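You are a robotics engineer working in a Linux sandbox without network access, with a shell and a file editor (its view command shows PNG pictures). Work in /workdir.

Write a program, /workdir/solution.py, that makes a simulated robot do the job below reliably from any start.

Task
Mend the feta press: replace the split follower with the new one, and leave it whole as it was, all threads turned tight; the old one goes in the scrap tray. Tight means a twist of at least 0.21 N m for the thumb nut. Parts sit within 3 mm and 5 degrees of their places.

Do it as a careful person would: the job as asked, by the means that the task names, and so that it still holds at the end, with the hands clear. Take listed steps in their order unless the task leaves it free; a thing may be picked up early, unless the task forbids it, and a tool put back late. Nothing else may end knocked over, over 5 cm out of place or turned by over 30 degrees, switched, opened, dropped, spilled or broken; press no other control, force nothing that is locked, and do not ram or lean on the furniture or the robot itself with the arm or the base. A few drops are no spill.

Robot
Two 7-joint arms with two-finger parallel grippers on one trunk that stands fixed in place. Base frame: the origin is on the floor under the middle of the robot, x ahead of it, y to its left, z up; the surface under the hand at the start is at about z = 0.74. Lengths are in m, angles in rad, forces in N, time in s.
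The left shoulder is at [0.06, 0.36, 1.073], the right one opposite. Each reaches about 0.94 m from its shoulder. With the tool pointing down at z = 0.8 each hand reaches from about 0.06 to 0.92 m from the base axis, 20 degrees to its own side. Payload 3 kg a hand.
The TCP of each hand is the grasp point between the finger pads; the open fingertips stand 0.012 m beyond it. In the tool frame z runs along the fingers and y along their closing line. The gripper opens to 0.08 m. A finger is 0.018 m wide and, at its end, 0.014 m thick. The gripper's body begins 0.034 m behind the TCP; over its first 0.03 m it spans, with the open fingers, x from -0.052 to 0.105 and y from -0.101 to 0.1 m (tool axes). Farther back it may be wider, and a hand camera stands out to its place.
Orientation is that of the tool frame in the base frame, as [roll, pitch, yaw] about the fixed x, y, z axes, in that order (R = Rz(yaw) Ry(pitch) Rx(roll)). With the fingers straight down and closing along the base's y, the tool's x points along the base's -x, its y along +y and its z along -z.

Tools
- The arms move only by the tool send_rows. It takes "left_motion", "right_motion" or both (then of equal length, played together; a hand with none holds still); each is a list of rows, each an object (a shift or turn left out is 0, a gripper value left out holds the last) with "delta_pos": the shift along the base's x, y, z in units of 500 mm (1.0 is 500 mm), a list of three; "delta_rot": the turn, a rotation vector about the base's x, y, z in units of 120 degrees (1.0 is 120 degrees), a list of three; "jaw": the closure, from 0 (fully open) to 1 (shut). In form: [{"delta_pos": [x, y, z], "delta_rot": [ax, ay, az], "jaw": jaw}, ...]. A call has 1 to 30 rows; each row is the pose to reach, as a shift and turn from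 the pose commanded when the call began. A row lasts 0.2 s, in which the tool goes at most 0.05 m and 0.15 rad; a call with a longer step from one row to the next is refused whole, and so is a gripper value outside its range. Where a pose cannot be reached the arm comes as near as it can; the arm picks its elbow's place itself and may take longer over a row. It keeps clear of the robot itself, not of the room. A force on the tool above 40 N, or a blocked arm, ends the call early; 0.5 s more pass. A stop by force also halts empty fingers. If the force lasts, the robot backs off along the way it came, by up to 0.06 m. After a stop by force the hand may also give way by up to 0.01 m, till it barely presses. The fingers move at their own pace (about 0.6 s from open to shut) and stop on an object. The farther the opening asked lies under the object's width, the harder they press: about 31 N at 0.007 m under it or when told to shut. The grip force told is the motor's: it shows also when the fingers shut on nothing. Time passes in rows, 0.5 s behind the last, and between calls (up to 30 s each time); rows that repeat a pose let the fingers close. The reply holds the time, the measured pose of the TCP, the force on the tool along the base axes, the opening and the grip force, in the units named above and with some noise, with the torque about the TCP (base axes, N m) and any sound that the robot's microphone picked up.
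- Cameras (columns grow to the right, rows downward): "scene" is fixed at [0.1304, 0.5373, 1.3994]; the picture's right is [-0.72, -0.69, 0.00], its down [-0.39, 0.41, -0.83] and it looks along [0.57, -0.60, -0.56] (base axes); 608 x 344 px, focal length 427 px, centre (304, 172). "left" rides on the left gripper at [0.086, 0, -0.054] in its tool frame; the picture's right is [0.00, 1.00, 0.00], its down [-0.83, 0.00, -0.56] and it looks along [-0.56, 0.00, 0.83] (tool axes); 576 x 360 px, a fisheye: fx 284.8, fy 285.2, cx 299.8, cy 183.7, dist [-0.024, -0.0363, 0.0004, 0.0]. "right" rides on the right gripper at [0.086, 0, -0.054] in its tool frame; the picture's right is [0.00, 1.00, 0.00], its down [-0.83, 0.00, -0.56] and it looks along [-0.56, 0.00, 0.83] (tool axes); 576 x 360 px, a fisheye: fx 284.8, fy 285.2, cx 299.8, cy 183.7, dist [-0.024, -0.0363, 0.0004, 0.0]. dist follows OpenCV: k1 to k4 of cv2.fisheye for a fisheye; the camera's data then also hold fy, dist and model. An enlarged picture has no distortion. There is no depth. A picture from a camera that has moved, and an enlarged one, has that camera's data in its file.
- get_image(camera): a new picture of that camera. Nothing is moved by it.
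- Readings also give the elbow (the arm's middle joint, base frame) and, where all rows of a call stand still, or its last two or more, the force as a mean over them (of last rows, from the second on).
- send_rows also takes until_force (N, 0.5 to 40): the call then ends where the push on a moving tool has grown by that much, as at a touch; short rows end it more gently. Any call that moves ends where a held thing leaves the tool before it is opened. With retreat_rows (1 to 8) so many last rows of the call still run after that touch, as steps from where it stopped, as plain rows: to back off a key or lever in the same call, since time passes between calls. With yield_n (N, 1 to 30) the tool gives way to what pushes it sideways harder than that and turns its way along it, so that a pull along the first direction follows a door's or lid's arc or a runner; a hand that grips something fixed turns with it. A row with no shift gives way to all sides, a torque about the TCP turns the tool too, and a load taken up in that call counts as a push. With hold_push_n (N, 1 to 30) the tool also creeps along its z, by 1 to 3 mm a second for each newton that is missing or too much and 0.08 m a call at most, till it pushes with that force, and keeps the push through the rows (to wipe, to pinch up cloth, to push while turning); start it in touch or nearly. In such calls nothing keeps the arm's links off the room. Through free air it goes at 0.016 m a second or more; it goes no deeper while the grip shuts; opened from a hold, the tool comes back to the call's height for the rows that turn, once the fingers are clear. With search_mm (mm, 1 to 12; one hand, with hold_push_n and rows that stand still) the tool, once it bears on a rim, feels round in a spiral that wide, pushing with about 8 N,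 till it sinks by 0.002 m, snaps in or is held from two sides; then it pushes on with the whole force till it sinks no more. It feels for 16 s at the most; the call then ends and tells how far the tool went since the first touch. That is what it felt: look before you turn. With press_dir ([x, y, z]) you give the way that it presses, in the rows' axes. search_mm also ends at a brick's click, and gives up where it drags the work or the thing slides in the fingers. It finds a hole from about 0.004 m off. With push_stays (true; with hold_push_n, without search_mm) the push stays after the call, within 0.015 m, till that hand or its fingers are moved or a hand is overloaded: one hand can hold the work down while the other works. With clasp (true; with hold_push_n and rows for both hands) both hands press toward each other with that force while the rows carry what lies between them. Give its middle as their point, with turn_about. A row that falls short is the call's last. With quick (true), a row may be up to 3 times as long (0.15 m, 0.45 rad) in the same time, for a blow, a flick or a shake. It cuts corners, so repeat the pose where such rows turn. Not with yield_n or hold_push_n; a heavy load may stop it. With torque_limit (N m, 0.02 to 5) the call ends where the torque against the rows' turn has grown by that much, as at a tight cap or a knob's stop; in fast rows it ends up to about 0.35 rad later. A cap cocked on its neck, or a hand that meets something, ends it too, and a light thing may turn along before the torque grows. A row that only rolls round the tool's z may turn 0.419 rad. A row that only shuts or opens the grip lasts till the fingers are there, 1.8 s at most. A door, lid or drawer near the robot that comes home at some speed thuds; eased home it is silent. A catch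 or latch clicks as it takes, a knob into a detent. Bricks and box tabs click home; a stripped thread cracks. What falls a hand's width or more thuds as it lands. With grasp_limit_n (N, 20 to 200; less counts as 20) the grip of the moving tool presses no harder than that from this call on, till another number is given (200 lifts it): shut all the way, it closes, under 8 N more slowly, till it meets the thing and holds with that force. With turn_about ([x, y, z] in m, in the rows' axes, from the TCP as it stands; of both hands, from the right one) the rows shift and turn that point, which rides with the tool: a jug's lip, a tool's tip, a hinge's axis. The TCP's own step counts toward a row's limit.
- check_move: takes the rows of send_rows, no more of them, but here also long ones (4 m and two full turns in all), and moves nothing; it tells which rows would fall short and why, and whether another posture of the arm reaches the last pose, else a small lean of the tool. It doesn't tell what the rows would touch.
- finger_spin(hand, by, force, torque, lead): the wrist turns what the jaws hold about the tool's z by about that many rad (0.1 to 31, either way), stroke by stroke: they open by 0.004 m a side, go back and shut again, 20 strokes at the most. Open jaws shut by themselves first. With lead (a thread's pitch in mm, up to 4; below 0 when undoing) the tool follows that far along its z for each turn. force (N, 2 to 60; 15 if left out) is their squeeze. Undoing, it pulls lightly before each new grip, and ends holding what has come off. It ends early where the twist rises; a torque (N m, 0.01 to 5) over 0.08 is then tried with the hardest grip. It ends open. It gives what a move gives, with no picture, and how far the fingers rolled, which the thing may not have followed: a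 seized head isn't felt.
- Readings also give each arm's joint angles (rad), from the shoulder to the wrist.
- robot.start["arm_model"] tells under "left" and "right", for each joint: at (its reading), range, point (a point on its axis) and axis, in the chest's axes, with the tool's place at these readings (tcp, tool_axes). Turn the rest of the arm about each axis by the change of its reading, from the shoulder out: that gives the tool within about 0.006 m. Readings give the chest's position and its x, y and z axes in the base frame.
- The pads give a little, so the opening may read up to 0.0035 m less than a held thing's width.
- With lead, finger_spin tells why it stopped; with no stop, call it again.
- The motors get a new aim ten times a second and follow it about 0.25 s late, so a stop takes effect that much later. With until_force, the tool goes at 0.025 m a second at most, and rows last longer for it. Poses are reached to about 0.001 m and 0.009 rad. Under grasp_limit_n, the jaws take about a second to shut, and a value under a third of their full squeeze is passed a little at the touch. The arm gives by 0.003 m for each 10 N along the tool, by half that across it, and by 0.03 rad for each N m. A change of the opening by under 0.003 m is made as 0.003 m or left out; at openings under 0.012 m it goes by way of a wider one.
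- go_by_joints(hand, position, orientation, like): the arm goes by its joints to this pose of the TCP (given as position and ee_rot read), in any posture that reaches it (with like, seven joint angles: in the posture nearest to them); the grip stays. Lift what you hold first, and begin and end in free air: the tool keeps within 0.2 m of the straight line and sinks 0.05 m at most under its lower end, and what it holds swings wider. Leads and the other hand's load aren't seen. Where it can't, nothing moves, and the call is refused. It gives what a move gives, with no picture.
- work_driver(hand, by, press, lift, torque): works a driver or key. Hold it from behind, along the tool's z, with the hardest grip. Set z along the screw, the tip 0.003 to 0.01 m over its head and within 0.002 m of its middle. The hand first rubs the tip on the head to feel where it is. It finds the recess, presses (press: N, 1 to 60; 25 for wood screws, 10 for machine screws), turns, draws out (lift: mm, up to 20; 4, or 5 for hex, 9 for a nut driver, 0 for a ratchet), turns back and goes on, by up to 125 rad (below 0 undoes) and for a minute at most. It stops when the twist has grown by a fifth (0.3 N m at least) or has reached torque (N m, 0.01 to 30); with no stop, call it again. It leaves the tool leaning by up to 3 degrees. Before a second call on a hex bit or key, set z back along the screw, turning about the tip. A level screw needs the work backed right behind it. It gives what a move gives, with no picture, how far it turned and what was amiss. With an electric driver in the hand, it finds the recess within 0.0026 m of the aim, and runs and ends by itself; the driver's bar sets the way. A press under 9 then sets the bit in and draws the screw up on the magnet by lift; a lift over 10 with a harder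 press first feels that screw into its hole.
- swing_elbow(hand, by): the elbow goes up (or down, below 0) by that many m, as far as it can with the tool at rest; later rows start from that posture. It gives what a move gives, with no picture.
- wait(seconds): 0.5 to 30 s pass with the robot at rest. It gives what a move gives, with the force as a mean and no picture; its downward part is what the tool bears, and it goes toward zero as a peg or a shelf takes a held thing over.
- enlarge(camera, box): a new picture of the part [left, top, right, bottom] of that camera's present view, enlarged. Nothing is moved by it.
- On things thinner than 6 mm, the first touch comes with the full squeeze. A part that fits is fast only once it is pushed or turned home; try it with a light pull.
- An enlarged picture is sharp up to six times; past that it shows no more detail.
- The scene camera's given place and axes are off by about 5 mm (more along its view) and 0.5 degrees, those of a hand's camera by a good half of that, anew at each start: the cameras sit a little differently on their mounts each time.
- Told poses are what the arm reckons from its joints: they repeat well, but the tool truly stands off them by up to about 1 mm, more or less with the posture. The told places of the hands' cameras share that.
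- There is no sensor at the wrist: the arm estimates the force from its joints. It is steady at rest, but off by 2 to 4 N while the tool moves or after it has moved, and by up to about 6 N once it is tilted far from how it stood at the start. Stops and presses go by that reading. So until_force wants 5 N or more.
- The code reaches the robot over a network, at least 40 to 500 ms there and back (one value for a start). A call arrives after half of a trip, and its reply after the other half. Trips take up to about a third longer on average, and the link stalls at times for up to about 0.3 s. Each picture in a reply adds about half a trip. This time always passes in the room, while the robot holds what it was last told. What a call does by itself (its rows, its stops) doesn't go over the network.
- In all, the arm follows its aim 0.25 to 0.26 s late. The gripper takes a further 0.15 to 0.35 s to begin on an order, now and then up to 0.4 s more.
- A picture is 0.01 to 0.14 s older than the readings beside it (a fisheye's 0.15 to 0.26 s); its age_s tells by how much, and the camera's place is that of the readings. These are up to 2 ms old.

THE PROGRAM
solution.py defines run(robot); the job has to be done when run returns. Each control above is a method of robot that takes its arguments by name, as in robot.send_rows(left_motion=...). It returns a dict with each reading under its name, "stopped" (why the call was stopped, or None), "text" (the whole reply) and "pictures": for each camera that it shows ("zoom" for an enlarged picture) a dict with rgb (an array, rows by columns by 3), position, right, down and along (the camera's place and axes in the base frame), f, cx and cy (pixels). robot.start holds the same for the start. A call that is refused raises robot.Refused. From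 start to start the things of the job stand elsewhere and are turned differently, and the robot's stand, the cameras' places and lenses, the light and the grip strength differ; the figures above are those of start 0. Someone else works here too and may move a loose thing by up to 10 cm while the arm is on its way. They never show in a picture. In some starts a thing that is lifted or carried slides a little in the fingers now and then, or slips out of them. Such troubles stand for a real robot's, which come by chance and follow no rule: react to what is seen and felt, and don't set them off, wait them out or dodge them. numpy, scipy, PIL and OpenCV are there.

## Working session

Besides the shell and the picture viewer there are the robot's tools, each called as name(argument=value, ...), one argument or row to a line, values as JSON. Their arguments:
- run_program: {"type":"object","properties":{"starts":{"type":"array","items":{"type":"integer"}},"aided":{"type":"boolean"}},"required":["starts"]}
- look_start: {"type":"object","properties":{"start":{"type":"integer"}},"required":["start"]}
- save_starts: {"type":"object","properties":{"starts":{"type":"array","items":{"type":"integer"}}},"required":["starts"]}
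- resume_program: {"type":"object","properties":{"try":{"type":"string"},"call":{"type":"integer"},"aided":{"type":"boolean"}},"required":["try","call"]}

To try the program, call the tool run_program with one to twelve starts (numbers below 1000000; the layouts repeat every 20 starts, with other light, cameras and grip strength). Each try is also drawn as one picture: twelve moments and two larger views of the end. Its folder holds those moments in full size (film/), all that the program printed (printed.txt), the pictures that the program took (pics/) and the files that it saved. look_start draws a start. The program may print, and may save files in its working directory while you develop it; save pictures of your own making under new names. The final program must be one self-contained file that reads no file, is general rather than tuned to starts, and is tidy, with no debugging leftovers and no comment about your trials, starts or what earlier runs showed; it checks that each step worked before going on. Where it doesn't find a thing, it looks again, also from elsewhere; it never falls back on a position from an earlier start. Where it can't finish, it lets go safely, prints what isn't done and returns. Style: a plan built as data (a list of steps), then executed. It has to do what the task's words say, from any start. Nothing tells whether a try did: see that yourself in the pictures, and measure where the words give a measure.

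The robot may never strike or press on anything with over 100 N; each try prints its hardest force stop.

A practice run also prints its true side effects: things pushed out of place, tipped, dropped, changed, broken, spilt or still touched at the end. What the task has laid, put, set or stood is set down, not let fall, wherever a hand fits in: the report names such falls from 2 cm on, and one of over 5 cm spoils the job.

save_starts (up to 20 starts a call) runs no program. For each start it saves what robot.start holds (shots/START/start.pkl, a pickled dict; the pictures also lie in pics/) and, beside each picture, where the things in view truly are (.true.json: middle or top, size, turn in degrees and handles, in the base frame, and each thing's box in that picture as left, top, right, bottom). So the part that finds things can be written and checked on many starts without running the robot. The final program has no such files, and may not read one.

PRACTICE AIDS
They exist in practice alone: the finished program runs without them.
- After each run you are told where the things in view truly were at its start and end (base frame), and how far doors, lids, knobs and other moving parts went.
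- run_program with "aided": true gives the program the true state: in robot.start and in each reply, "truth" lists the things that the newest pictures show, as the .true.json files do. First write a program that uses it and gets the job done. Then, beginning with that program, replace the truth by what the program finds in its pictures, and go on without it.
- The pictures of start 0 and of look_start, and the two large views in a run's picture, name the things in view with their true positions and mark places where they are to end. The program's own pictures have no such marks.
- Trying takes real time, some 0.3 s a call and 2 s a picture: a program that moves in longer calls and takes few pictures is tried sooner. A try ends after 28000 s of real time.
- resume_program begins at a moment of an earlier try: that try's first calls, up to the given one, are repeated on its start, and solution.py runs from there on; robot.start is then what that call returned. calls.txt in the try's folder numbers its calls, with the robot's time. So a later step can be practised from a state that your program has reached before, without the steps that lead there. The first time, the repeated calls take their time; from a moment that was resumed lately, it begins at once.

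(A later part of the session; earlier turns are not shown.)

run_program(
  starts=[4,5,6,7,12,15,18,2],
  aided=true,
)

```text
start 4: the program ran to its end; ended at 590 s after 309 calls; force stops 0; side effects: none; picture: runs/010_start4/film.png
truly, at the start (base frame, m): press base middle [0.623, 0.015, 0.828], turned -74.0 degrees; cheese hoop middle [0.623, 0.015, 0.799], turned -74.0 degrees; new follower middle [0.642, -0.184, 0.794], turned -40.0 degrees; crossbar middle [0.623, 0.015, 0.867], turned -74.0 degrees; nylon spacer middle [0.603, 0.088, 0.885], turned -74.0 degrees; nylon spacer middle [0.643, -0.057, 0.885], turned -74.0 degrees; thumb nut middle [0.603, 0.088, 0.903], turned -74.0 degrees; thumb nut middle [0.643, -0.057, 0.903], turned -74.0 degrees; split follower middle [0.623, 0.015, 0.814], turned -74.0 degrees; feta scrap top [0.68, 0.228, 0.753], turned -90.0 degrees; press board middle [0.638, -0.027, 0.744], turned -90.0 degrees
truly, at the end (base frame, m): press base middle [0.62, 0.012, 0.828], turned -78.0 degrees; cheese hoop middle [0.621, 0.013, 0.799], turned -78.0 degrees; new follower middle [0.642, -0.184, 0.794], turned -40.0 degrees; crossbar middle [0.621, 0.012, 0.868], turned -78.0 degrees; nylon spacer middle [0.604, 0.085, 0.893], turned -66.0 degrees; nylon spacer middle [0.636, -0.061, 0.879], turned -79.0 degrees; thumb nut middle [0.444, 0.255, 0.748], turned -112.0 degrees; thumb nut middle [0.63, -0.028, 0.88], turned 5.0 degrees; split follower middle [0.62, 0.013, 0.814], turned -78.0 degrees; feta scrap top [0.68, 0.228, 0.753], turned -90.0 degrees; red t-shirt middle [0.718, -0.515, 0.772], its own corners (two of the hem, then the upper outer ends) [[0.639, -0.52, 0.741], [0.711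, -0.511, 0.741], [0.768, -0.614, 0.741], [0.663, -0.439, 0.741]], the middle of its top edge [0.802, -0.538, 0.745], 20% lying open
Trouble: the right hand was stopped: the hand fell short of its aim
Trouble: the right hand was stopped: the hand fell short of its aim
Trouble: the right hand was stopped: the hand fell short of its aim
Trouble: the right hand was stopped: the hand fell short of its aim
Not done: set the right thumb nut aside; take off the right spacer; take off the left spacer; take off the crossbar; put the split follower in the scrap tray; put the new follower in the hoop; put the crossbar back; put the left spacer back; put the right spacer back; set the right thumb nut on its stud; run the right thumb nut down; set the left thumb nut on its stud; run the left thumb nut down; tighten the left thumb nut; tighten the right thumb nut.

start 5: the program ran to its end; ended at 1325 s after 906 calls; force stops 0; side effects: none; picture: runs/010_start5/film.png
truly, at the start (base frame, m): press base middle [0.58, -0.038, 0.828], turned -73.0 degrees; cheese hoop middle [0.58, -0.038, 0.799], turned -73.0 degrees; new follower middle [0.572, -0.277, 0.794], turned 63.0 degrees; crossbar middle [0.58, -0.038, 0.867], turned -73.0 degrees; nylon spacer middle [0.558, 0.034, 0.885], turned -73.0 degrees; nylon spacer middle [0.601, -0.11, 0.885], turned -73.0 degrees; thumb nut middle [0.558, 0.034, 0.903], turned -73.0 degrees; thumb nut middle [0.601, -0.11, 0.903], turned -73.0 degrees; split follower middle [0.58, -0.038, 0.814], turned -73.0 degrees; feta scrap top [0.628, 0.169, 0.753], turned -89.0 degrees; press board middle [0.595, -0.086, 0.744], turned -89.0 degrees; press leaflet middle [0.85, -0.056, 0.873], turned -91.0 degrees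; scrap tray middle [0.628, 0.169, 0.761], turned -89.0 degrees
truly, at the end (base frame, m): press base middle [0.539, -0.017, 0.828], turned -90.0 degrees; cheese hoop middle [0.541, -0.016, 0.799], turned -91.0 degrees; new follower middle [0.539, -0.016, 0.814], turned 15.0 degrees; crossbar middle [0.539, -0.017, 0.867], turned -91.0 degrees; nylon spacer middle [0.541, 0.058, 0.884], turned -85.0 degrees; nylon spacer middle [0.538, -0.092, 0.886], turned -87.0 degrees; thumb nut middle [0.54, 0.058, 0.902], turned 164.0 degrees; thumb nut middle [0.539, -0.092, 0.904], turned -54.0 degrees; split follower middle [0.627, 0.168, 0.798], turned -44.0 degrees; red t-shirt middle [0.668, -0.566, 0.772], its own corners (two of the hem, then the upper outer ends) [[0.589, -0.57, 0.741], [0.661, -0.562, 0.741], [0.717, -0.664, 0.741], [0.613, -0.489, 0.741]], the middle of its top edge [0.752, -0.588, 0.745], 20% lying open
Trouble: the left nut has been moved
wring -0.02
wring 0.02
wring 0.19
wring 0.13
wring -0.02
wring 0.21
wring 0.26
wring 0.39
wring 0.02
wring 0.17
wring 0.40
The press has its new follower and is tight again; the split one is in the scrap tray.

start 6: the program ran to its end; ended at 545 s after 347 calls; force stops 0; side effects: none; picture: runs/010_start6/film.png
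truly, at the start (base frame, m): press base middle [0.607, 0.071, 0.828], turned -92.0 degrees; cheese hoop middle [0.607, 0.071, 0.799], turned -92.0 degrees; new follower middle [0.546, -0.175, 0.794], turned -69.0 degrees; crossbar middle [0.607, 0.071, 0.867], turned -92.0 degrees; nylon spacer middle [0.61, 0.146, 0.885], turned -92.0 degrees; nylon spacer middle [0.604, -0.004, 0.885], turned -92.0 degrees; thumb nut middle [0.61, 0.146, 0.903], turned -92.0 degrees; thumb nut middle [0.604, -0.004, 0.903], turned -92.0 degrees; split follower middle [0.607, 0.071, 0.814], turned -92.0 degrees; feta scrap top [0.631, 0.261, 0.753], turned -89.0 degrees; scrap tray middle [0.631, 0.261, 0.761], turned -89.0 degrees
truly, at the end (base frame, m): press base middle [0.58, 0.049, 0.828], turned -97.0 degrees; cheese hoop middle [0.58, 0.05, 0.799], turned -98.0 degrees; new follower middle [0.546, -0.175, 0.794], turned -69.0 degrees; crossbar middle [0.58, 0.049, 0.867], turned -98.0 degrees; nylon spacer middle [0.59, 0.124, 0.885], turned -53.0 degrees; nylon spacer middle [0.571, -0.024, 0.885], turned -94.0 degrees; thumb nut middle [0.418, 0.316, 0.748], turned -112.0 degrees; thumb nut middle [0.571, -0.025, 0.91], turned 22.0 degrees; split follower middle [0.58, 0.051, 0.814], turned -99.0 degrees; feta scrap top [0.631, 0.261, 0.753], turned -89.0 degrees; red t-shirt middle [0.668, -0.515, 0.772], its own corners (two of the hem, then the upper outer ends) [[0.589, -0.52, 0.741], [0.661, -0.511, 0.741], [0.718, -0.614, 0.741], [0.613, -0.439, 0.741]], the middle of its top edge [0.752, -0.538, 0.745], 20% lying open; scrap tray middle [0.631, 0.261, 0.761], turned -89.0 degrees
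Trouble: the right nut has been moved
Trouble: the right hand was stopped: stopped in row 2 (right hand): the held thing left the tool; the commanded pose is now the measured one
Trouble: the left hand was stopped: the hand fell short of its aim
Trouble: the right nut was not found
Trouble: the right nut was not found
Not done: set the right thumb nut aside; take off the right spacer; take off the left spacer; take off the crossbar; put the split follower in the scrap tray; put the new follower in the hoop; put the crossbar back; put the left spacer back; put the right spacer back; set the right thumb nut on its stud; run the right thumb nut down; set the left thumb nut on its stud; run the left thumb nut down; tighten the left thumb nut; tighten the right thumb nut.

start 7: the program ran to its end; ended at 520 s after 345 calls; force stops 0; side effects: none; picture: runs/010_start7/film.png
truly, at the start (base frame, m): press base middle [0.604, -0.05, 0.828], turned -70.0 degrees; cheese hoop middle [0.604, -0.05, 0.799], turned -70.0 degrees; new follower middle [0.56, -0.232, 0.794], turned 1.0 degrees; crossbar middle [0.604, -0.05, 0.867], turned -70.0 degrees; nylon spacer middle [0.578, 0.021, 0.885], turned -70.0 degrees; nylon spacer middle [0.629, -0.12, 0.885], turned -70.0 degrees; thumb nut middle [0.578, 0.021, 0.903], turned -70.0 degrees; thumb nut middle [0.629, -0.12, 0.903], turned -70.0 degrees; split follower middle [0.604, -0.05, 0.814], turned -70.0 degrees; feta scrap top [0.636, 0.218, 0.753], turned -89.0 degrees; scrap tray middle [0.636, 0.218, 0.761], turned -89.0 degrees; press board middle [0.599, -0.038, 0.744], turned -89.0 degrees; red t-shirt middle [0.668, -0.516, 0.772], its own corners (two of the hem, then the upper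 outer ends) [[0.589, -0.52, 0.741], [0.661, -0.512, 0.741], [0.717, -0.614, 0.741], [0.613, -0.439, 0.741]], the middle of its top edge [0.752, -0.538, 0.745], 20% lying open
truly, at the end (base frame, m): press base middle [0.611, -0.077, 0.828], turned -72.0 degrees; cheese hoop middle [0.611, -0.077, 0.799], turned -73.0 degrees; new follower middle [0.56, -0.232, 0.794], turned 1.0 degrees; crossbar middle [0.611, -0.076, 0.867], turned -72.0 degrees; nylon spacer middle [0.589, -0.006, 0.885], turned -59.0 degrees; nylon spacer middle [0.634, -0.148, 0.885], turned -67.0 degrees; thumb nut middle [0.411, 0.191, 0.748], turned -113.0 degrees; thumb nut middle [0.634, -0.149, 0.91], turned -157.0 degrees; split follower middle [0.611, -0.076, 0.814], turned -73.0 degrees; feta scrap top [0.636, 0.218, 0.753], turned -89.0 degrees; red t-shirt middle [0.668, -0.516, 0.772], its own corners (two of the hem, then the upper outer ends) [[0.589, -0.52, 0.741], [0.661, -0.512, 0.741], [0.717, -0.614, 0.741], [0.613, -0.439, 0.741]], the middle of its top edge [0.752, -0.538, 0.745], 20% lying open; scrap tray middle [0.636, 0.218, 0.761], turned -89.0 degrees
Trouble: the right nut was not found
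Trouble: the right nut was not found
Trouble: the right nut was not found
Trouble: the right nut was not found
Not done: set the right thumb nut aside; take off the right spacer; take off the left spacer; take off the crossbar; put the split follower in the scrap tray; put the new follower in the hoop; put the crossbar back; put the left spacer back; put the right spacer back; set the right thumb nut on its stud; run the right thumb nut down; set the left thumb nut on its stud; run the left thumb nut down; tighten the left thumb nut; tighten the right thumb nut.

start 12: the program ran to its end; ended at 734 s after 431 calls; force stops 3, the hardest at 40 N; side effects: none; picture: runs/010_start12/film.png
truly, at the start (base frame, m): press base middle [0.604, 0.161, 0.828], turned -83.0 degrees; cheese hoop middle [0.604, 0.161, 0.799], turned -83.0 degrees; new follower middle [0.659, -0.058, 0.794], turned -10.0 degrees; crossbar middle [0.604, 0.161, 0.867], turned -83.0 degrees; nylon spacer middle [0.595, 0.236, 0.885], turned -83.0 degrees; nylon spacer middle [0.613, 0.087, 0.885], turned -83.0 degrees; thumb nut middle [0.595, 0.236, 0.903], turned -83.0 degrees; thumb nut middle [0.613, 0.087, 0.903], turned -83.0 degrees; split follower middle [0.604, 0.161, 0.814], turned -83.0 degrees; feta scrap top [0.591, 0.347, 0.753], turned -85.0 degrees; scrap tray middle [0.591, 0.347, 0.761], turned -85.0 degrees; press board middle [0.571, 0.09, 0.744], turned -85.0 degrees
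truly, at the end (base frame, m): press base middle [0.606, 0.161, 0.828], turned -84.0 degrees; cheese hoop middle [0.606, 0.16, 0.799], turned -84.0 degrees; new follower middle [0.605, 0.161, 0.814], turned -84.0 degrees; crossbar middle [0.606, 0.161, 0.868], turned -83.0 degrees; nylon spacer middle [0.598, 0.235, 0.895], turned -60.0 degrees; nylon spacer middle [0.614, 0.086, 0.879], turned -75.0 degrees; thumb nut middle [0.363, 0.382, 0.748], turned -113.0 degrees; thumb nut middle [0.517, 0.004, 0.757], turned 24.0 degrees; split follower middle [0.591, 0.347, 0.798], turned -73.0 degrees; feta scrap top [0.591, 0.347, 0.753], turned -85.0 degrees; scrap tray middle [0.591, 0.347, 0.761], turned -85.0 degrees; red t-shirt middle [0.668, -0.466, 0.772], its own corners (two of the hem, then the upper outer ends) [[0.589, -0.47, 0.741], [0.661, -0.462, 0.741], [0.717, -0.564, 0.741], [0.613, -0.389, 0.741]], the middle of its top edge [0.752, -0.488, 0.745], 20% lying open
Trouble: the left hand was stopped: stopped in row 6 (left hand): the held thing left the tool; the commanded pose is now the measured one
Trouble: the left hand was stopped: stopped in row 5 (left hand): the force on the tool passed its limit at 40 N (the readings are from after the stop); the commanded pose is now the measured one
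Trouble: the left hand was stopped: stopped in row 6 (left hand): the force on the tool passed its limit at 40 N (the readings are from after the stop); the commanded pose is now the measured one
Trouble: the left hand was stopped: stopped in row 6 (left hand): the force on the tool passed its limit at 40 N (the readings are from after the stop); the commanded pose is now the measured one
Not done: set the right thumb nut on its stud; run the right thumb nut down; set the left thumb nut on its stud; run the left thumb nut down; tighten the left thumb nut; tighten the right thumb nut.

start 15: the program ran to its end; ended at 366 s after 232 calls; force stops 0; side effects: none; picture: runs/010_start15/film.png
truly, at the start (base frame, m): press base middle [0.579, -0.124, 0.828], turned -104.0 degrees; cheese hoop middle [0.579, -0.124, 0.799], turned -104.0 degrees; new follower middle [0.59, -0.341, 0.794], turned -154.0 degrees; crossbar middle [0.579, -0.124, 0.867], turned -104.0 degrees; nylon spacer middle [0.597, -0.052, 0.885], turned -104.0 degrees; nylon spacer middle [0.561, -0.197, 0.885], turned -104.0 degrees; thumb nut middle [0.597, -0.052, 0.903], turned -104.0 degrees; thumb nut middle [0.561, -0.197, 0.903], turned -104.0 degrees; split follower middle [0.579, -0.124, 0.814], turned -104.0 degrees; feta scrap top [0.615, 0.108, 0.753], turned -88.0 degrees; press board middle [0.584, -0.148, 0.744], turned -88.0 degrees; scrap tray middle [0.615, 0.108, 0.761], turned -88.0 degrees; press leaflet middle [0.849, -0.125, 0.873], turned -93.0 degrees
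truly, at the end (base frame, m): press base middle [0.562, -0.086, 0.828], turned -89.0 degrees; cheese hoop middle [0.562, -0.086, 0.799], turned -89.0 degrees; new follower middle [0.59, -0.341, 0.794], turned -154.0 degrees; crossbar middle [0.562, -0.085, 0.867], turned -88.0 degrees; nylon spacer middle [0.56, -0.01, 0.885], turned -75.0 degrees; nylon spacer middle [0.564, -0.16, 0.885], turned -88.0 degrees; thumb nut middle [0.561, -0.011, 0.91], turned 158.0 degrees; thumb nut middle [0.564, -0.161, 0.903], turned -89.0 degrees; split follower middle [0.563, -0.086, 0.814], turned -90.0 degrees; feta scrap top [0.615, 0.108, 0.753], turned -88.0 degrees; red t-shirt middle [0.668, -0.615, 0.772], its own corners (two of the hem, then the upper outer ends) [[0.589, -0.62, 0.741], [0.661, -0.611, 0.741], [0.718, -0.714, 0.741], [0.613, -0.539, 0.741]], the middle of its top edge [0.752, -0.638, 0.745], 20% lying open
Trouble: the left nut has been moved
Trouble: the right hand was stopped: the hand fell short of its aim
Trouble: the right hand was stopped: the hand fell short of its aim
Trouble: the right hand was stopped: the hand fell short of its aim
Not done: set the left thumb nut aside; unscrew the right thumb nut; set the right thumb nut aside; take off the right spacer; take off the left spacer; take off the crossbar; put the split follower in the scrap tray; put the new follower in the hoop; put the crossbar back; put the left spacer back; put the right spacer back; set the right thumb nut on its stud; run the right thumb nut down; set the left thumb nut on its stud; run the left thumb nut down; tighten the left thumb nut; tighten the right thumb nut.

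start 18: the program ran to its end; ended at 483 s after 307 calls; force stops 1, the hardest at 40 N; side effects: none; picture: runs/010_start18/film.png
truly, at the start (base frame, m): press base middle [0.63, 0.034, 0.828], turned -114.0 degrees; cheese hoop middle [0.63, 0.034, 0.799], turned -114.0 degrees; new follower middle [0.65, -0.252, 0.794], turned -14.0 degrees; crossbar middle [0.63, 0.034, 0.867], turned -114.0 degrees; nylon spacer middle [0.66, 0.103, 0.885], turned -114.0 degrees; nylon spacer middle [0.6, -0.034, 0.885], turned -114.0 degrees; thumb nut middle [0.66, 0.103, 0.903], turned -114.0 degrees; thumb nut middle [0.6, -0.034, 0.903], turned -114.0 degrees; split follower middle [0.63, 0.034, 0.814], turned -114.0 degrees; feta scrap top [0.681, 0.246, 0.753], turned -91.0 degrees; press board middle [0.638, -0.008, 0.744], turned -91.0 degrees; red t-shirt middle [0.718, -0.515, 0.772], its own corners (two of the hem, then the upper outer ends) [[0.639, -0.52, 0.741], [0.711, -0.511, 0.741], [0.768, -0.614, 0.741], [0.663, -0.439, 0.741]], the middle of its top edge [0.802, -0.538, 0.745], 20% lying open; scrap tray middle [0.681, 0.246, 0.761], turned -91.0 degrees; press leaflet middle [0.895, -0.022, 0.873], turned -91.0 degrees
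truly, at the end (base frame, m): press base middle [0.545, -0.066, 0.828], turned 30.0 degrees; cheese hoop middle [0.545, -0.067, 0.799], turned 29.0 degrees; new follower middle [0.65, -0.252, 0.794], turned -14.0 degrees; crossbar middle [0.546, -0.066, 0.867], turned 30.0 degrees; nylon spacer middle [0.481, -0.103, 0.885], turned 51.0 degrees; nylon spacer middle [0.61, -0.028, 0.885], turned 31.0 degrees; thumb nut middle [0.464, 0.28, 0.748], turned -157.0 degrees; thumb nut middle [0.61, -0.027, 0.91], turned 67.0 degrees; split follower middle [0.545, -0.068, 0.814], turned 30.0 degrees; feta scrap top [0.681, 0.246, 0.753], turned -91.0 degrees; red t-shirt middle [0.718, -0.515, 0.772], its own corners (two of the hem, then the upper outer ends) [[0.639, -0.52, 0.741], [0.711, -0.511, 0.741], [0.768, -0.614, 0.741], [0.663, -0.439, 0.741]], the middle of its top edge [0.802, -0.538, 0.745], 20% lying open; scrap tray middle [0.681, 0.246, 0.761], turned -91.0 degrees
Trouble: the right nut has been moved
Trouble: the right nut was not found
Trouble: the right nut was not found
Trouble: the right hand was stopped: stopped in row 4 (right hand): the force on the tool passed its limit at 40 N (the readings are from after the stop); the commanded pose is now the measured one
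Not done: set the right thumb nut aside; take off the right spacer; take off the left spacer; take off the crossbar; put the split follower in the scrap tray; put the new follower in the hoop; put the crossbar back; put the left spacer back; put the right spacer back; set the right thumb nut on its stud; run the right thumb nut down; set the left thumb nut on its stud; run the left thumb nut down; tighten the left thumb nut; tighten the right thumb nut.

start 2: the program ran to its end; ended at 2082 s after 1568 calls; force stops 0; side effects: none; picture: runs/010_start2/film.png
truly, at the start (base frame, m): press base middle [0.689, 0.029, 0.828], turned -95.0 degrees; cheese hoop middle [0.689, 0.029, 0.799], turned -95.0 degrees; new follower middle [0.678, -0.21, 0.794], turned 14.0 degrees; crossbar middle [0.689, 0.029, 0.867], turned -95.0 degrees; nylon spacer middle [0.695, 0.104, 0.885], turned -95.0 degrees; nylon spacer middle [0.683, -0.046, 0.885], turned -95.0 degrees; thumb nut middle [0.695, 0.104, 0.903], turned -95.0 degrees; thumb nut middle [0.683, -0.046, 0.903], turned -95.0 degrees; split follower middle [0.689, 0.029, 0.814], turned -95.0 degrees; feta scrap top [0.709, 0.235, 0.753], turned -88.0 degrees; press board middle [0.677, -0.021, 0.744], turned -88.0 degrees
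truly, at the end (base frame, m): press base middle [0.669, 0.033, 0.828], turned -97.0 degrees; cheese hoop middle [0.669, 0.031, 0.799], turned -95.0 degrees; new follower middle [0.669, 0.03, 0.814], turned 55.0 degrees; crossbar middle [0.669, 0.032, 0.867], turned -98.0 degrees; nylon spacer middle [0.679, 0.107, 0.884], turned 0.0 degrees; nylon spacer middle [0.659, -0.041, 0.886], turned -144.0 degrees; thumb nut middle [0.678, 0.107, 0.902], turned 99.0 degrees; thumb nut middle [0.66, -0.042, 0.904], turned -34.0 degrees; split follower middle [0.707, 0.234, 0.798], turned -138.0 degrees; feta scrap top [0.709, 0.235, 0.753], turned -88.0 degrees; red t-shirt middle [0.768, -0.515, 0.772], its own corners (two of the hem, then the upper outer ends) [[0.689, -0.52, 0.741], [0.761, -0.511, 0.741], [0.818, -0.614, 0.741], [0.713, -0.439, 0.741]], the middle of its top edge [0.852, -0.538, 0.745], 20% lying open
Trouble: the left nut has been moved
wring -0.01
wring 0.00
wring 0.19
wring 0.17
wring 0.15
wring 0.12
wring 0.02
wring -0.21
wring -0.10
wring -0.13
Trouble: the left nut does not get tight
wring -0.09
wring 0.04
wring -0.15
wring -0.16
wring -0.20
wring -0.18
wring -0.07
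wring -0.33
wring -0.03
wring -0.06
Trouble: the left nut does not get tight
wring -0.06
wring -0.06
wring 0.12
wring 0.20
wring 0.23
wring 0.26
wring 0.29
Trouble: the right nut does not get tight
Trouble: the right nut does not get tight
Trouble: the right nut does not get tight
Trouble: the right nut does not get tight
Not done: tighten the right thumb nut.
```

```bash
cd /workdir; ls; ls runs; wc -l src/*; cat build.sh; cat dev.py
```

```text
aided1.py
aided2.py
build.sh
clean.py
dev.py
fake.py
head1.py
lib.py
m.py
mont.py
mounts.pkl
pics
pl.sh
runs
shots
solution.py
src
start0
t1.py
t2.py
t3.py
t4.py
t5.py
t6.py
t7.py
t8.py
t8b.py
t9.py
tab.py
v
vis.py
002_start0
003_start0
004_start0
005_start0
006_start0
007_start1
008_start12
008_start15
008_start18
008_start2
009_start1
009_start12
009_start15
009_start18
009_start2
009_start3
010_start12
010_start15
010_start18
010_start2
010_start4
010_start5
010_start6
010_start7
   76 src/a_head.py
  110 src/b_shapes.py
   30 src/c_models.py
  125 src/d_vision.py
  176 src/e_arm.py
  152 src/f_scene.py
  439 src/g_job.py
   53 src/h_plan.py
 1161 total
cd /workdir; cat src/[a-h]_*.py > clean.py; if [ "$1" = clean ]; then cp clean.py solution.py; else cat clean.py dev.py > solution.py; fi; python3 -c "import solution" && python3 -m pyflakes clean.py 2>/dev/null; wc -l solution.py


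# ================= development hooks
import pickle as _pk, time as _tm, traceback as _tb
_L=None; _N=[0]; _J=[None]; _TR=[None]
def _log(*a):
    global _L
    if _L is None: _L=open('log.txt','w')
    j=_J[0]; t=max(x.reply['time'] for x in j.arms.values()) if j else 0
    print('%6.1f'%t,*a,file=_L,flush=True)
def _r(v,k=1000,d=1): return np.round(np.asarray(v)*k,d).tolist()
def _draw(view,shape,pose,screens,name,text):
    im=view.picture['rgb'][:,:,::-1].copy()
    if pose is not None:
        for u in view.project(shape.outline(pose,view.eye,screens)[0]): cv2.circle(im,tuple(np.clip(u*16,-1e6,1e6).astype(int).tolist()),18,(0,0,255),-1,cv2.LINE_AA,4)
    cv2.putText(im,text,(4,im.shape[0]-8),0,0.8,(0,255,0),2); cv2.imwrite(name+'.jpg',im,[1,80])
class _Rob:
    def __init__(s,r): s.r=r; s.start=r.start; s.Refused=r.Refused; s.n=0
    def __getattr__(s,k):
        def f(**kw):
            s.n+=1; o=getattr(s.r,k)(**kw)
            if o.get('truth'): _TR[0]=o['truth']
            h=[l for l in o['text'].split('\n') if 'heard' in l]
            if h: _log('   HEARD',h)
            return o
        return f
_init=Job.__init__
def _ji(s,robot): _init(s,_Rob(robot)); _J[0]=s
Job.__init__=_ji
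_send=Arm.send
def _s(s,steps,opening=None,**kw):
    st=_send(s,steps,opening,**kw); t=s.tool
    _log('  #%d'%s.robot.n,s.hand[0],'n%d'%len(steps),'' if opening is None else 'o%.0f'%(opening*1000),_r(t.p),'y%.2f'%s.yaw,'e',_r(t.p-s.aim.p),'F',s.read('force').tolist(),'Tz',s.read('wrist_torque')[2],'w%.1f'%(s.opening*1000),'j7 %.2f'%s.read('joint angles')[6],('STOP '+st[:150]) if st else '')
    return st
Arm.send=_s
_ref=View.refine; _last=[]
def _rf(v,shape,pose,freedom,slack,screens=(),axes=np.eye(3)):
    f=_ref(v,shape,pose,freedom,slack,screens,axes); _last.append((v,shape,f,screens)); return f
View.refine=_rf
_lc=Arm.look_closely; _lk=Arm.look; _V=[None]
def _lc2(s,*a): _V[0]=_lc(s,*a); return _V[0]
def _lk2(s): _V[0]=_lk(s); _V.append(_V[0]); return _V[0]
Arm.look_closely=_lc2; Arm.look=_lk2
_NAMES={'nut':'thumb nut','spacer':'nylon spacer','hoop':'cheese hoop','press':'press base','board':'press board'}
def _truth(thing,p):
    if not _TR[0]: return ''
    n=_NAMES.get(thing.name.split()[-1],thing.name); c=[t for t in _TR[0] if t['name']==n]
    if not c: return ''
    t=min(c,key=lambda t:gap(t['centre'],p)); return 'TRUE d%s tilt %s'%(_r(p-np.array(t['centre'])),t['tilt'])
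def _dump(name,view,arm,thing,sc,**kw):
    _pk.dump(dict(pic=view.picture,mount=arm.mount,tool=(arm.tool.p,arm.tool.R),opening=arm.opening,thing=thing.name,truth=_TR[0],
        things={t.name:(t.pose.p,t.pose.R,t.seated) for t in [sc.board,sc.base,sc.tray,sc.hoop,*sc.studs.values(),*sc.parts.values()] if t.pose is not None},**kw),open(name+'.pkl','wb'))
_me=Scene.measure
def _m(s,arm,thing,guesses,*a,**k):
    _last.clear(); r=_me(s,arm,thing,guesses,*a,**k); _N[0]+=1; name='%03d_%s_%s'%(_N[0],arm.hand[0],thing.name.replace(' ','_'))
    if not _last:
        _log(' GAUGE',name,'nothing')
        if _V[0] is not None: _draw(_V[0],None,None,(),name+'_X','none')
        return r
    v,sh,f,scr=max(_last,key=lambda x:x[2].support)
    _log(' GAUGE',name,'OK' if r else 'FAIL','%.2f'%f.support,_r(f.pose.p),'d',_r(f.pose.p-guesses[0].p),'yaw %.1f tilt %.1f'%(np.degrees(f.pose.yaw),np.degrees(f.pose.tilt)),
         ('grip %s'%_r(arm.tool.inverse()(f.pose.p))) if arm.held is thing else '',_truth(thing,f.pose(thing.kind.height/2*UP)))
    _draw(v,sh,f.pose,scr,name+('' if r else '_X'),'%.2f'%f.support)
    if f.support<0.6: _dump(name,v,arm,thing,s,guess=(guesses[0].p,guesses[0].R))
    return r
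Scene.measure=_m
_se=Scene.seek
def _sk(s,arm,thing,centre,*a,**k):
    _N[0]+=1; name='%03d_%s_seek_%s'%(_N[0],arm.hand[0],thing.name.replace(' ','_')); t0=_tm.process_time()
    r=_se(s,arm,thing,centre,*a,**k); v=_V.pop()
    _log(' SEEK',name,r,_r(thing.pose.p) if r else '','cpu %.1f'%(_tm.process_time()-t0))
    _draw(v,s.shape_of(thing),thing.pose if r else None,(),name,str(r)); _dump(name,v,arm,thing,s,centre=centre)
    return r
Scene.seek=_sk
_ca=Arm.calibrate
def _c(s,*a): r=_ca(s,*a); _log(' MOUNT',s.hand,_r(s.mount),_r(r)); return r
Arm.calibrate=_c
_wr=Job.wring
def _w(arm): r=_wr(arm); _log(' WRING %.2f'%r); print('wring %.2f'%r); return r
Job.wring=staticmethod(_w)
_at=attempt
def attempt(robot,action,*a):
    _log('STEP',action.__name__,*a[1:])
    def act(*b):
        try: return action(*b)
        except Exception as e: _log('TROUBLE',repr(e)[:300], '' if isinstance(e,Trouble) else _tb.format_exc()); raise
    return _at(robot,act,*a)
```

```bash
cd /workdir; cat src/a_head.py src/b_shapes.py src/c_models.py
```

```text
"""Mend the feta press: swap its split follower for the new one and put it together again.

Parts are found by fitting the outlines of simple solid models to the edges in the hand
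cameras' pictures. The job is the list PLAN at the end of this file; every step checks its result.
Lengths are in m, except in the part models, which are written in mm.
"""
from dataclasses import dataclass, field, replace

import cv2
import numpy as np
from scipy.spatial.transform import Rotation

cv2.setNumThreads(1)

MM = 0.001
UP = np.array([0.0, 0.0, 1.0])


class Trouble(Exception):
    """A step did not work out; it may be tried again."""


def turn(yaw):
    return Rotation.from_rotvec(yaw * UP).as_matrix()


def rotvec(matrix):
    return Rotation.from_matrix(matrix).as_rotvec()


def spin(vector):
    return Rotation.from_rotvec(vector).as_matrix()


def wrap(angle, period=2 * np.pi):
    return (angle + period / 2) % period - period / 2


def gap(a, b):
    """Level distance between two points."""
    return float(np.hypot(a[0] - b[0], a[1] - b[1]))


def at_height(point, z):
    return np.array([point[0], point[1], z])


def grid(*ticks):
    return np.stack(np.meshgrid(*ticks), -1).reshape(-1, len(ticks))


@dataclass
class Pose:
    p: np.ndarray
    R: np.ndarray = field(default_factory=lambda: np.eye(3))

    def __call__(self, points):
        return np.asarray(points) @ self.R.T + self.p

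    def __mul__(self, other):
        return Pose(self(other.p), self.R @ other.R)

    def inverse(self):
        return Pose(-self.R.T @ self.p, self.R.T)

    def shifted(self, by):
        return Pose(self.p + by, self.R)

    @property
    def yaw(self):
        return float(np.arctan2(self.R[1, 0], self.R[0, 0]))

    @property
    def tilt(self):
        return float(np.arccos(np.clip(self.R[2, 2], -1, 1)))


# ---------------------------------------------------------------- models of the things

@dataclass
class Solid:
    """An upright cylinder (half is its radius, bore that of its hollow) or box (half is a pair), in m."""
    centre: np.ndarray
    half: object
    z0: float
    z1: float
    drawn: bool = True
    bore: float = 0.0

    def blocks(self, points, eye, slack):
        """Which of the points this solid hides from the eye."""
        start = points - [*self.centre, 0.0]
        ray = eye - points
        ray = np.where(np.abs(ray) < 1e-9, 1e-9, ray)
        spans = [np.array([self.z0 + slack - start[:, 2], self.z1 - slack - start[:, 2]]) / ray[:, 2]]
        if np.isscalar(self.half):
            a = (ray[:, :2] ** 2).sum(1)
            b = (ray[:, :2] * start[:, :2]).sum(1)
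            c = (start[:, :2] ** 2).sum(1) - (self.half - slack) ** 2
            root = np.sqrt(np.maximum(b * b - a * c, 0))
            spans.append(np.array([-b - root, -b + root]) / a)
        else:
            for k in (0, 1):
                half = self.half[k] - slack
                spans.append(np.array([-half - start[:, k], half - start[:, k]]) / ray[:, k])
        enter = np.max([s.min(0) for s in spans], 0)
        leave = np.min([s.max(0) for s in spans], 0)
        hidden = np.minimum(leave, 1) > np.maximum(enter, 0)
        if self.bore:
            at_rim = start + ray * spans[0][1][:, None]
            hidden &= np.maximum(np.hypot(*start[:, :2].T), np.hypot(*at_rim[:, :2].T)) > self.bore
        return hidden

    def distances(self, points):
        """Level distances of the points from the solid's footprint, below 0 inside it."""
        offset = np.abs(points[:, :2] - self.centre)
        return np.hypot(*offset.T) - self.half if np.isscalar(self.half) else (offset - self.half).max(1)

    def edges(self, eye, step):
        """Points and tangents along the edges and, for a cylinder, its two flanks as the eye sees them."""
        x, y = self.centre
        if np.isscalar(self.half):
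            lines = [circle(x, y, z, self.half, step) for z in (self.z0, self.z1)]
            bearing = np.arctan2(eye[1] - y, eye[0] - x)
            spread = np.arccos(min(1.0, self.half / max(gap(eye, self.centre), 1e-9)))
            feet = [(x + self.half * np.cos(a), y + self.half * np.sin(a))
                    for a in (bearing - spread, bearing + spread)]
        else:
            feet = [(x + i * self.half[0], y + j * self.half[1]) for i, j in ((1, 1), (1, -1), (-1, -1), (-1, 1))]
            lines = [segment((*feet[k - 1], z), (*feet[k], z), step) for k in range(4) for z in (self.z0, self.z1)]
        return lines + [segment((*foot, self.z0), (*foot, self.z1), step) for foot in feet]


def circle(x, y, z, radius, step):
    angles = np.linspace(0, 2 * np.pi, max(16, int(2 * np.pi * radius / step)), endpoint=False)
    cos, sin, zero = np.cos(angles), np.sin(angles), 0 * angles
    return np.c_[x + radius * cos, y + radius * sin, z + zero], np.c_[-sin, cos, zero]


def segment(a, b, step):
    a, b = np.array(a), np.array(b)
    length = np.linalg.norm(b - a)
    count = max(1, int(length / step))
    share = (np.arange(count)[:, None] + 0.5) / count
    return a + share * (b - a), np.tile((b - a) / length, (count, 1))


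def cylinder(radius, z0, z1, y=0.0, drawn=True, bore=0.0):
    return Solid(np.array([0.0, y]) * MM, radius * MM, z0 * MM, z1 * MM, drawn, bore * MM)


def box(length, width, z0, z1, x=0.0, y=0.0):
    return Solid(np.array([x, y]) * MM, (length / 2 * MM, width / 2 * MM), z0 * MM, z1 * MM)


@dataclass
class Shape:
    """Solids, and rings (x, y, z, radius in mm) drawn on their faces; step is the outline's grain."""
    solids: list
    rings: list = field(default_factory=list)
    step: float = 1.5 * MM

    def outline(self, pose, eye, screens=(), coarse=1.0):
        """The edge points that the eye sees, with their tangents; screens are (shape, pose) in the way."""
        own_eye, step = pose.inverse()(eye), self.step * coarse
        lines = [line for solid in self.solids if solid.drawn for line in solid.edges(own_eye, step)]
        lines += [circle(*(np.array(ring) * MM), step / 2) for ring in self.rings]
        points, tangents = (np.vstack(column) for column in zip(*lines))
        seen = ~self.hides(points, own_eye, 0.15 * MM)
        points, tangents = pose(points[seen]), tangents[seen] @ pose.R.T
        for shape, place in screens:
            seen = ~shape.hides(place.inverse()(points), place.inverse()(eye), 0.15 * MM)
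            points, tangents = points[seen], tangents[seen]
        return points, tangents

    def hides(self, points, eye, slack):
        return np.any([solid.blocks(points, eye, slack) for solid in self.solids], 0)

    def clearance(self, points):
        """How far the points pass beside the shape when they come down from above."""
        return min(solid.distances(points[points[:, 2] < solid.z1 + MM]).min(initial=1.0) for solid in self.solids)

    def solids_at(self, offset):
        return [replace(solid, centre=solid.centre + offset[:2], z0=solid.z0 + offset[2], z1=solid.z1 + offset[2])
                for solid in self.solids]


@dataclass
class Kind:
    """period: the turn after which it looks the same, 0 if round. grip: the TCP's height over its foot."""
    shape: Shape
    height: float
    period: float = 0.0
    width: float = 0.0
    grip: float = 0.0

    @property
    def grain(self):
        """The step of a search for it in a wide picture."""
        return 1.4 * self.shape.step


STUD_SPAN = 75
NUT = Kind(Shape([cylinder(15.9, 6.3, 15), cylinder(9, 0, 6.3), cylinder(14.6, 15, 15.9, drawn=False)],
                 [(0, 0, 16, 4.33), (0, 0, 16, 14.9)]), 16 * MM, width=31 * MM, grip=14 * MM)
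SPACER = Kind(Shape([cylinder(11, 0.6, 19.6)], [(0, 0, 20, 4.6)]), 20 * MM, width=22 * MM, grip=16 * MM)
BAR = Kind(Shape([box(31.6, 196, 0, 16)], [(0, STUD_SPAN, 16, 5), (0, -STUD_SPAN, 16, 5)], 3 * MM),
           16 * MM, np.pi, width=32 * MM, grip=17 * MM)
FOLLOWER = Kind(Shape([cylinder(43.5, 1.5, 28.6), cylinder(14.8, 28.6, 88.8)], step=3 * MM),
                90 * MM, width=30 * MM, grip=78 * MM)
HOOP = Kind(Shape([cylinder(47.9, 8, 60, bore=44.6)], [(0, 0, 60, 44.6)], 3 * MM), 60 * MM)
STUD = Kind(Shape([cylinder(4, -10, -1.5), cylinder(2.9, -1.5, -0.1, drawn=False)], [(0, 0, 0, 2.95)], 0.8 * MM), 0.0)
BASE = Kind(Shape([box(130, 200, 0, 20), cylinder(3.8, 26, 157, y=STUD_SPAN), cylinder(3.8, 26, 157, y=-STUD_SPAN)],
                  step=4 * MM), 158 * MM, np.pi)
TRAY = Kind(Shape([box(138, 138, 0, 24.5)], step=4 * MM), 25 * MM, np.pi / 2)
BOARD = Kind(Shape([box(260, 700, 0, 9), box(244, 684, 8.5, 9.1)], step=7 * MM), 9 * MM, np.pi)
```

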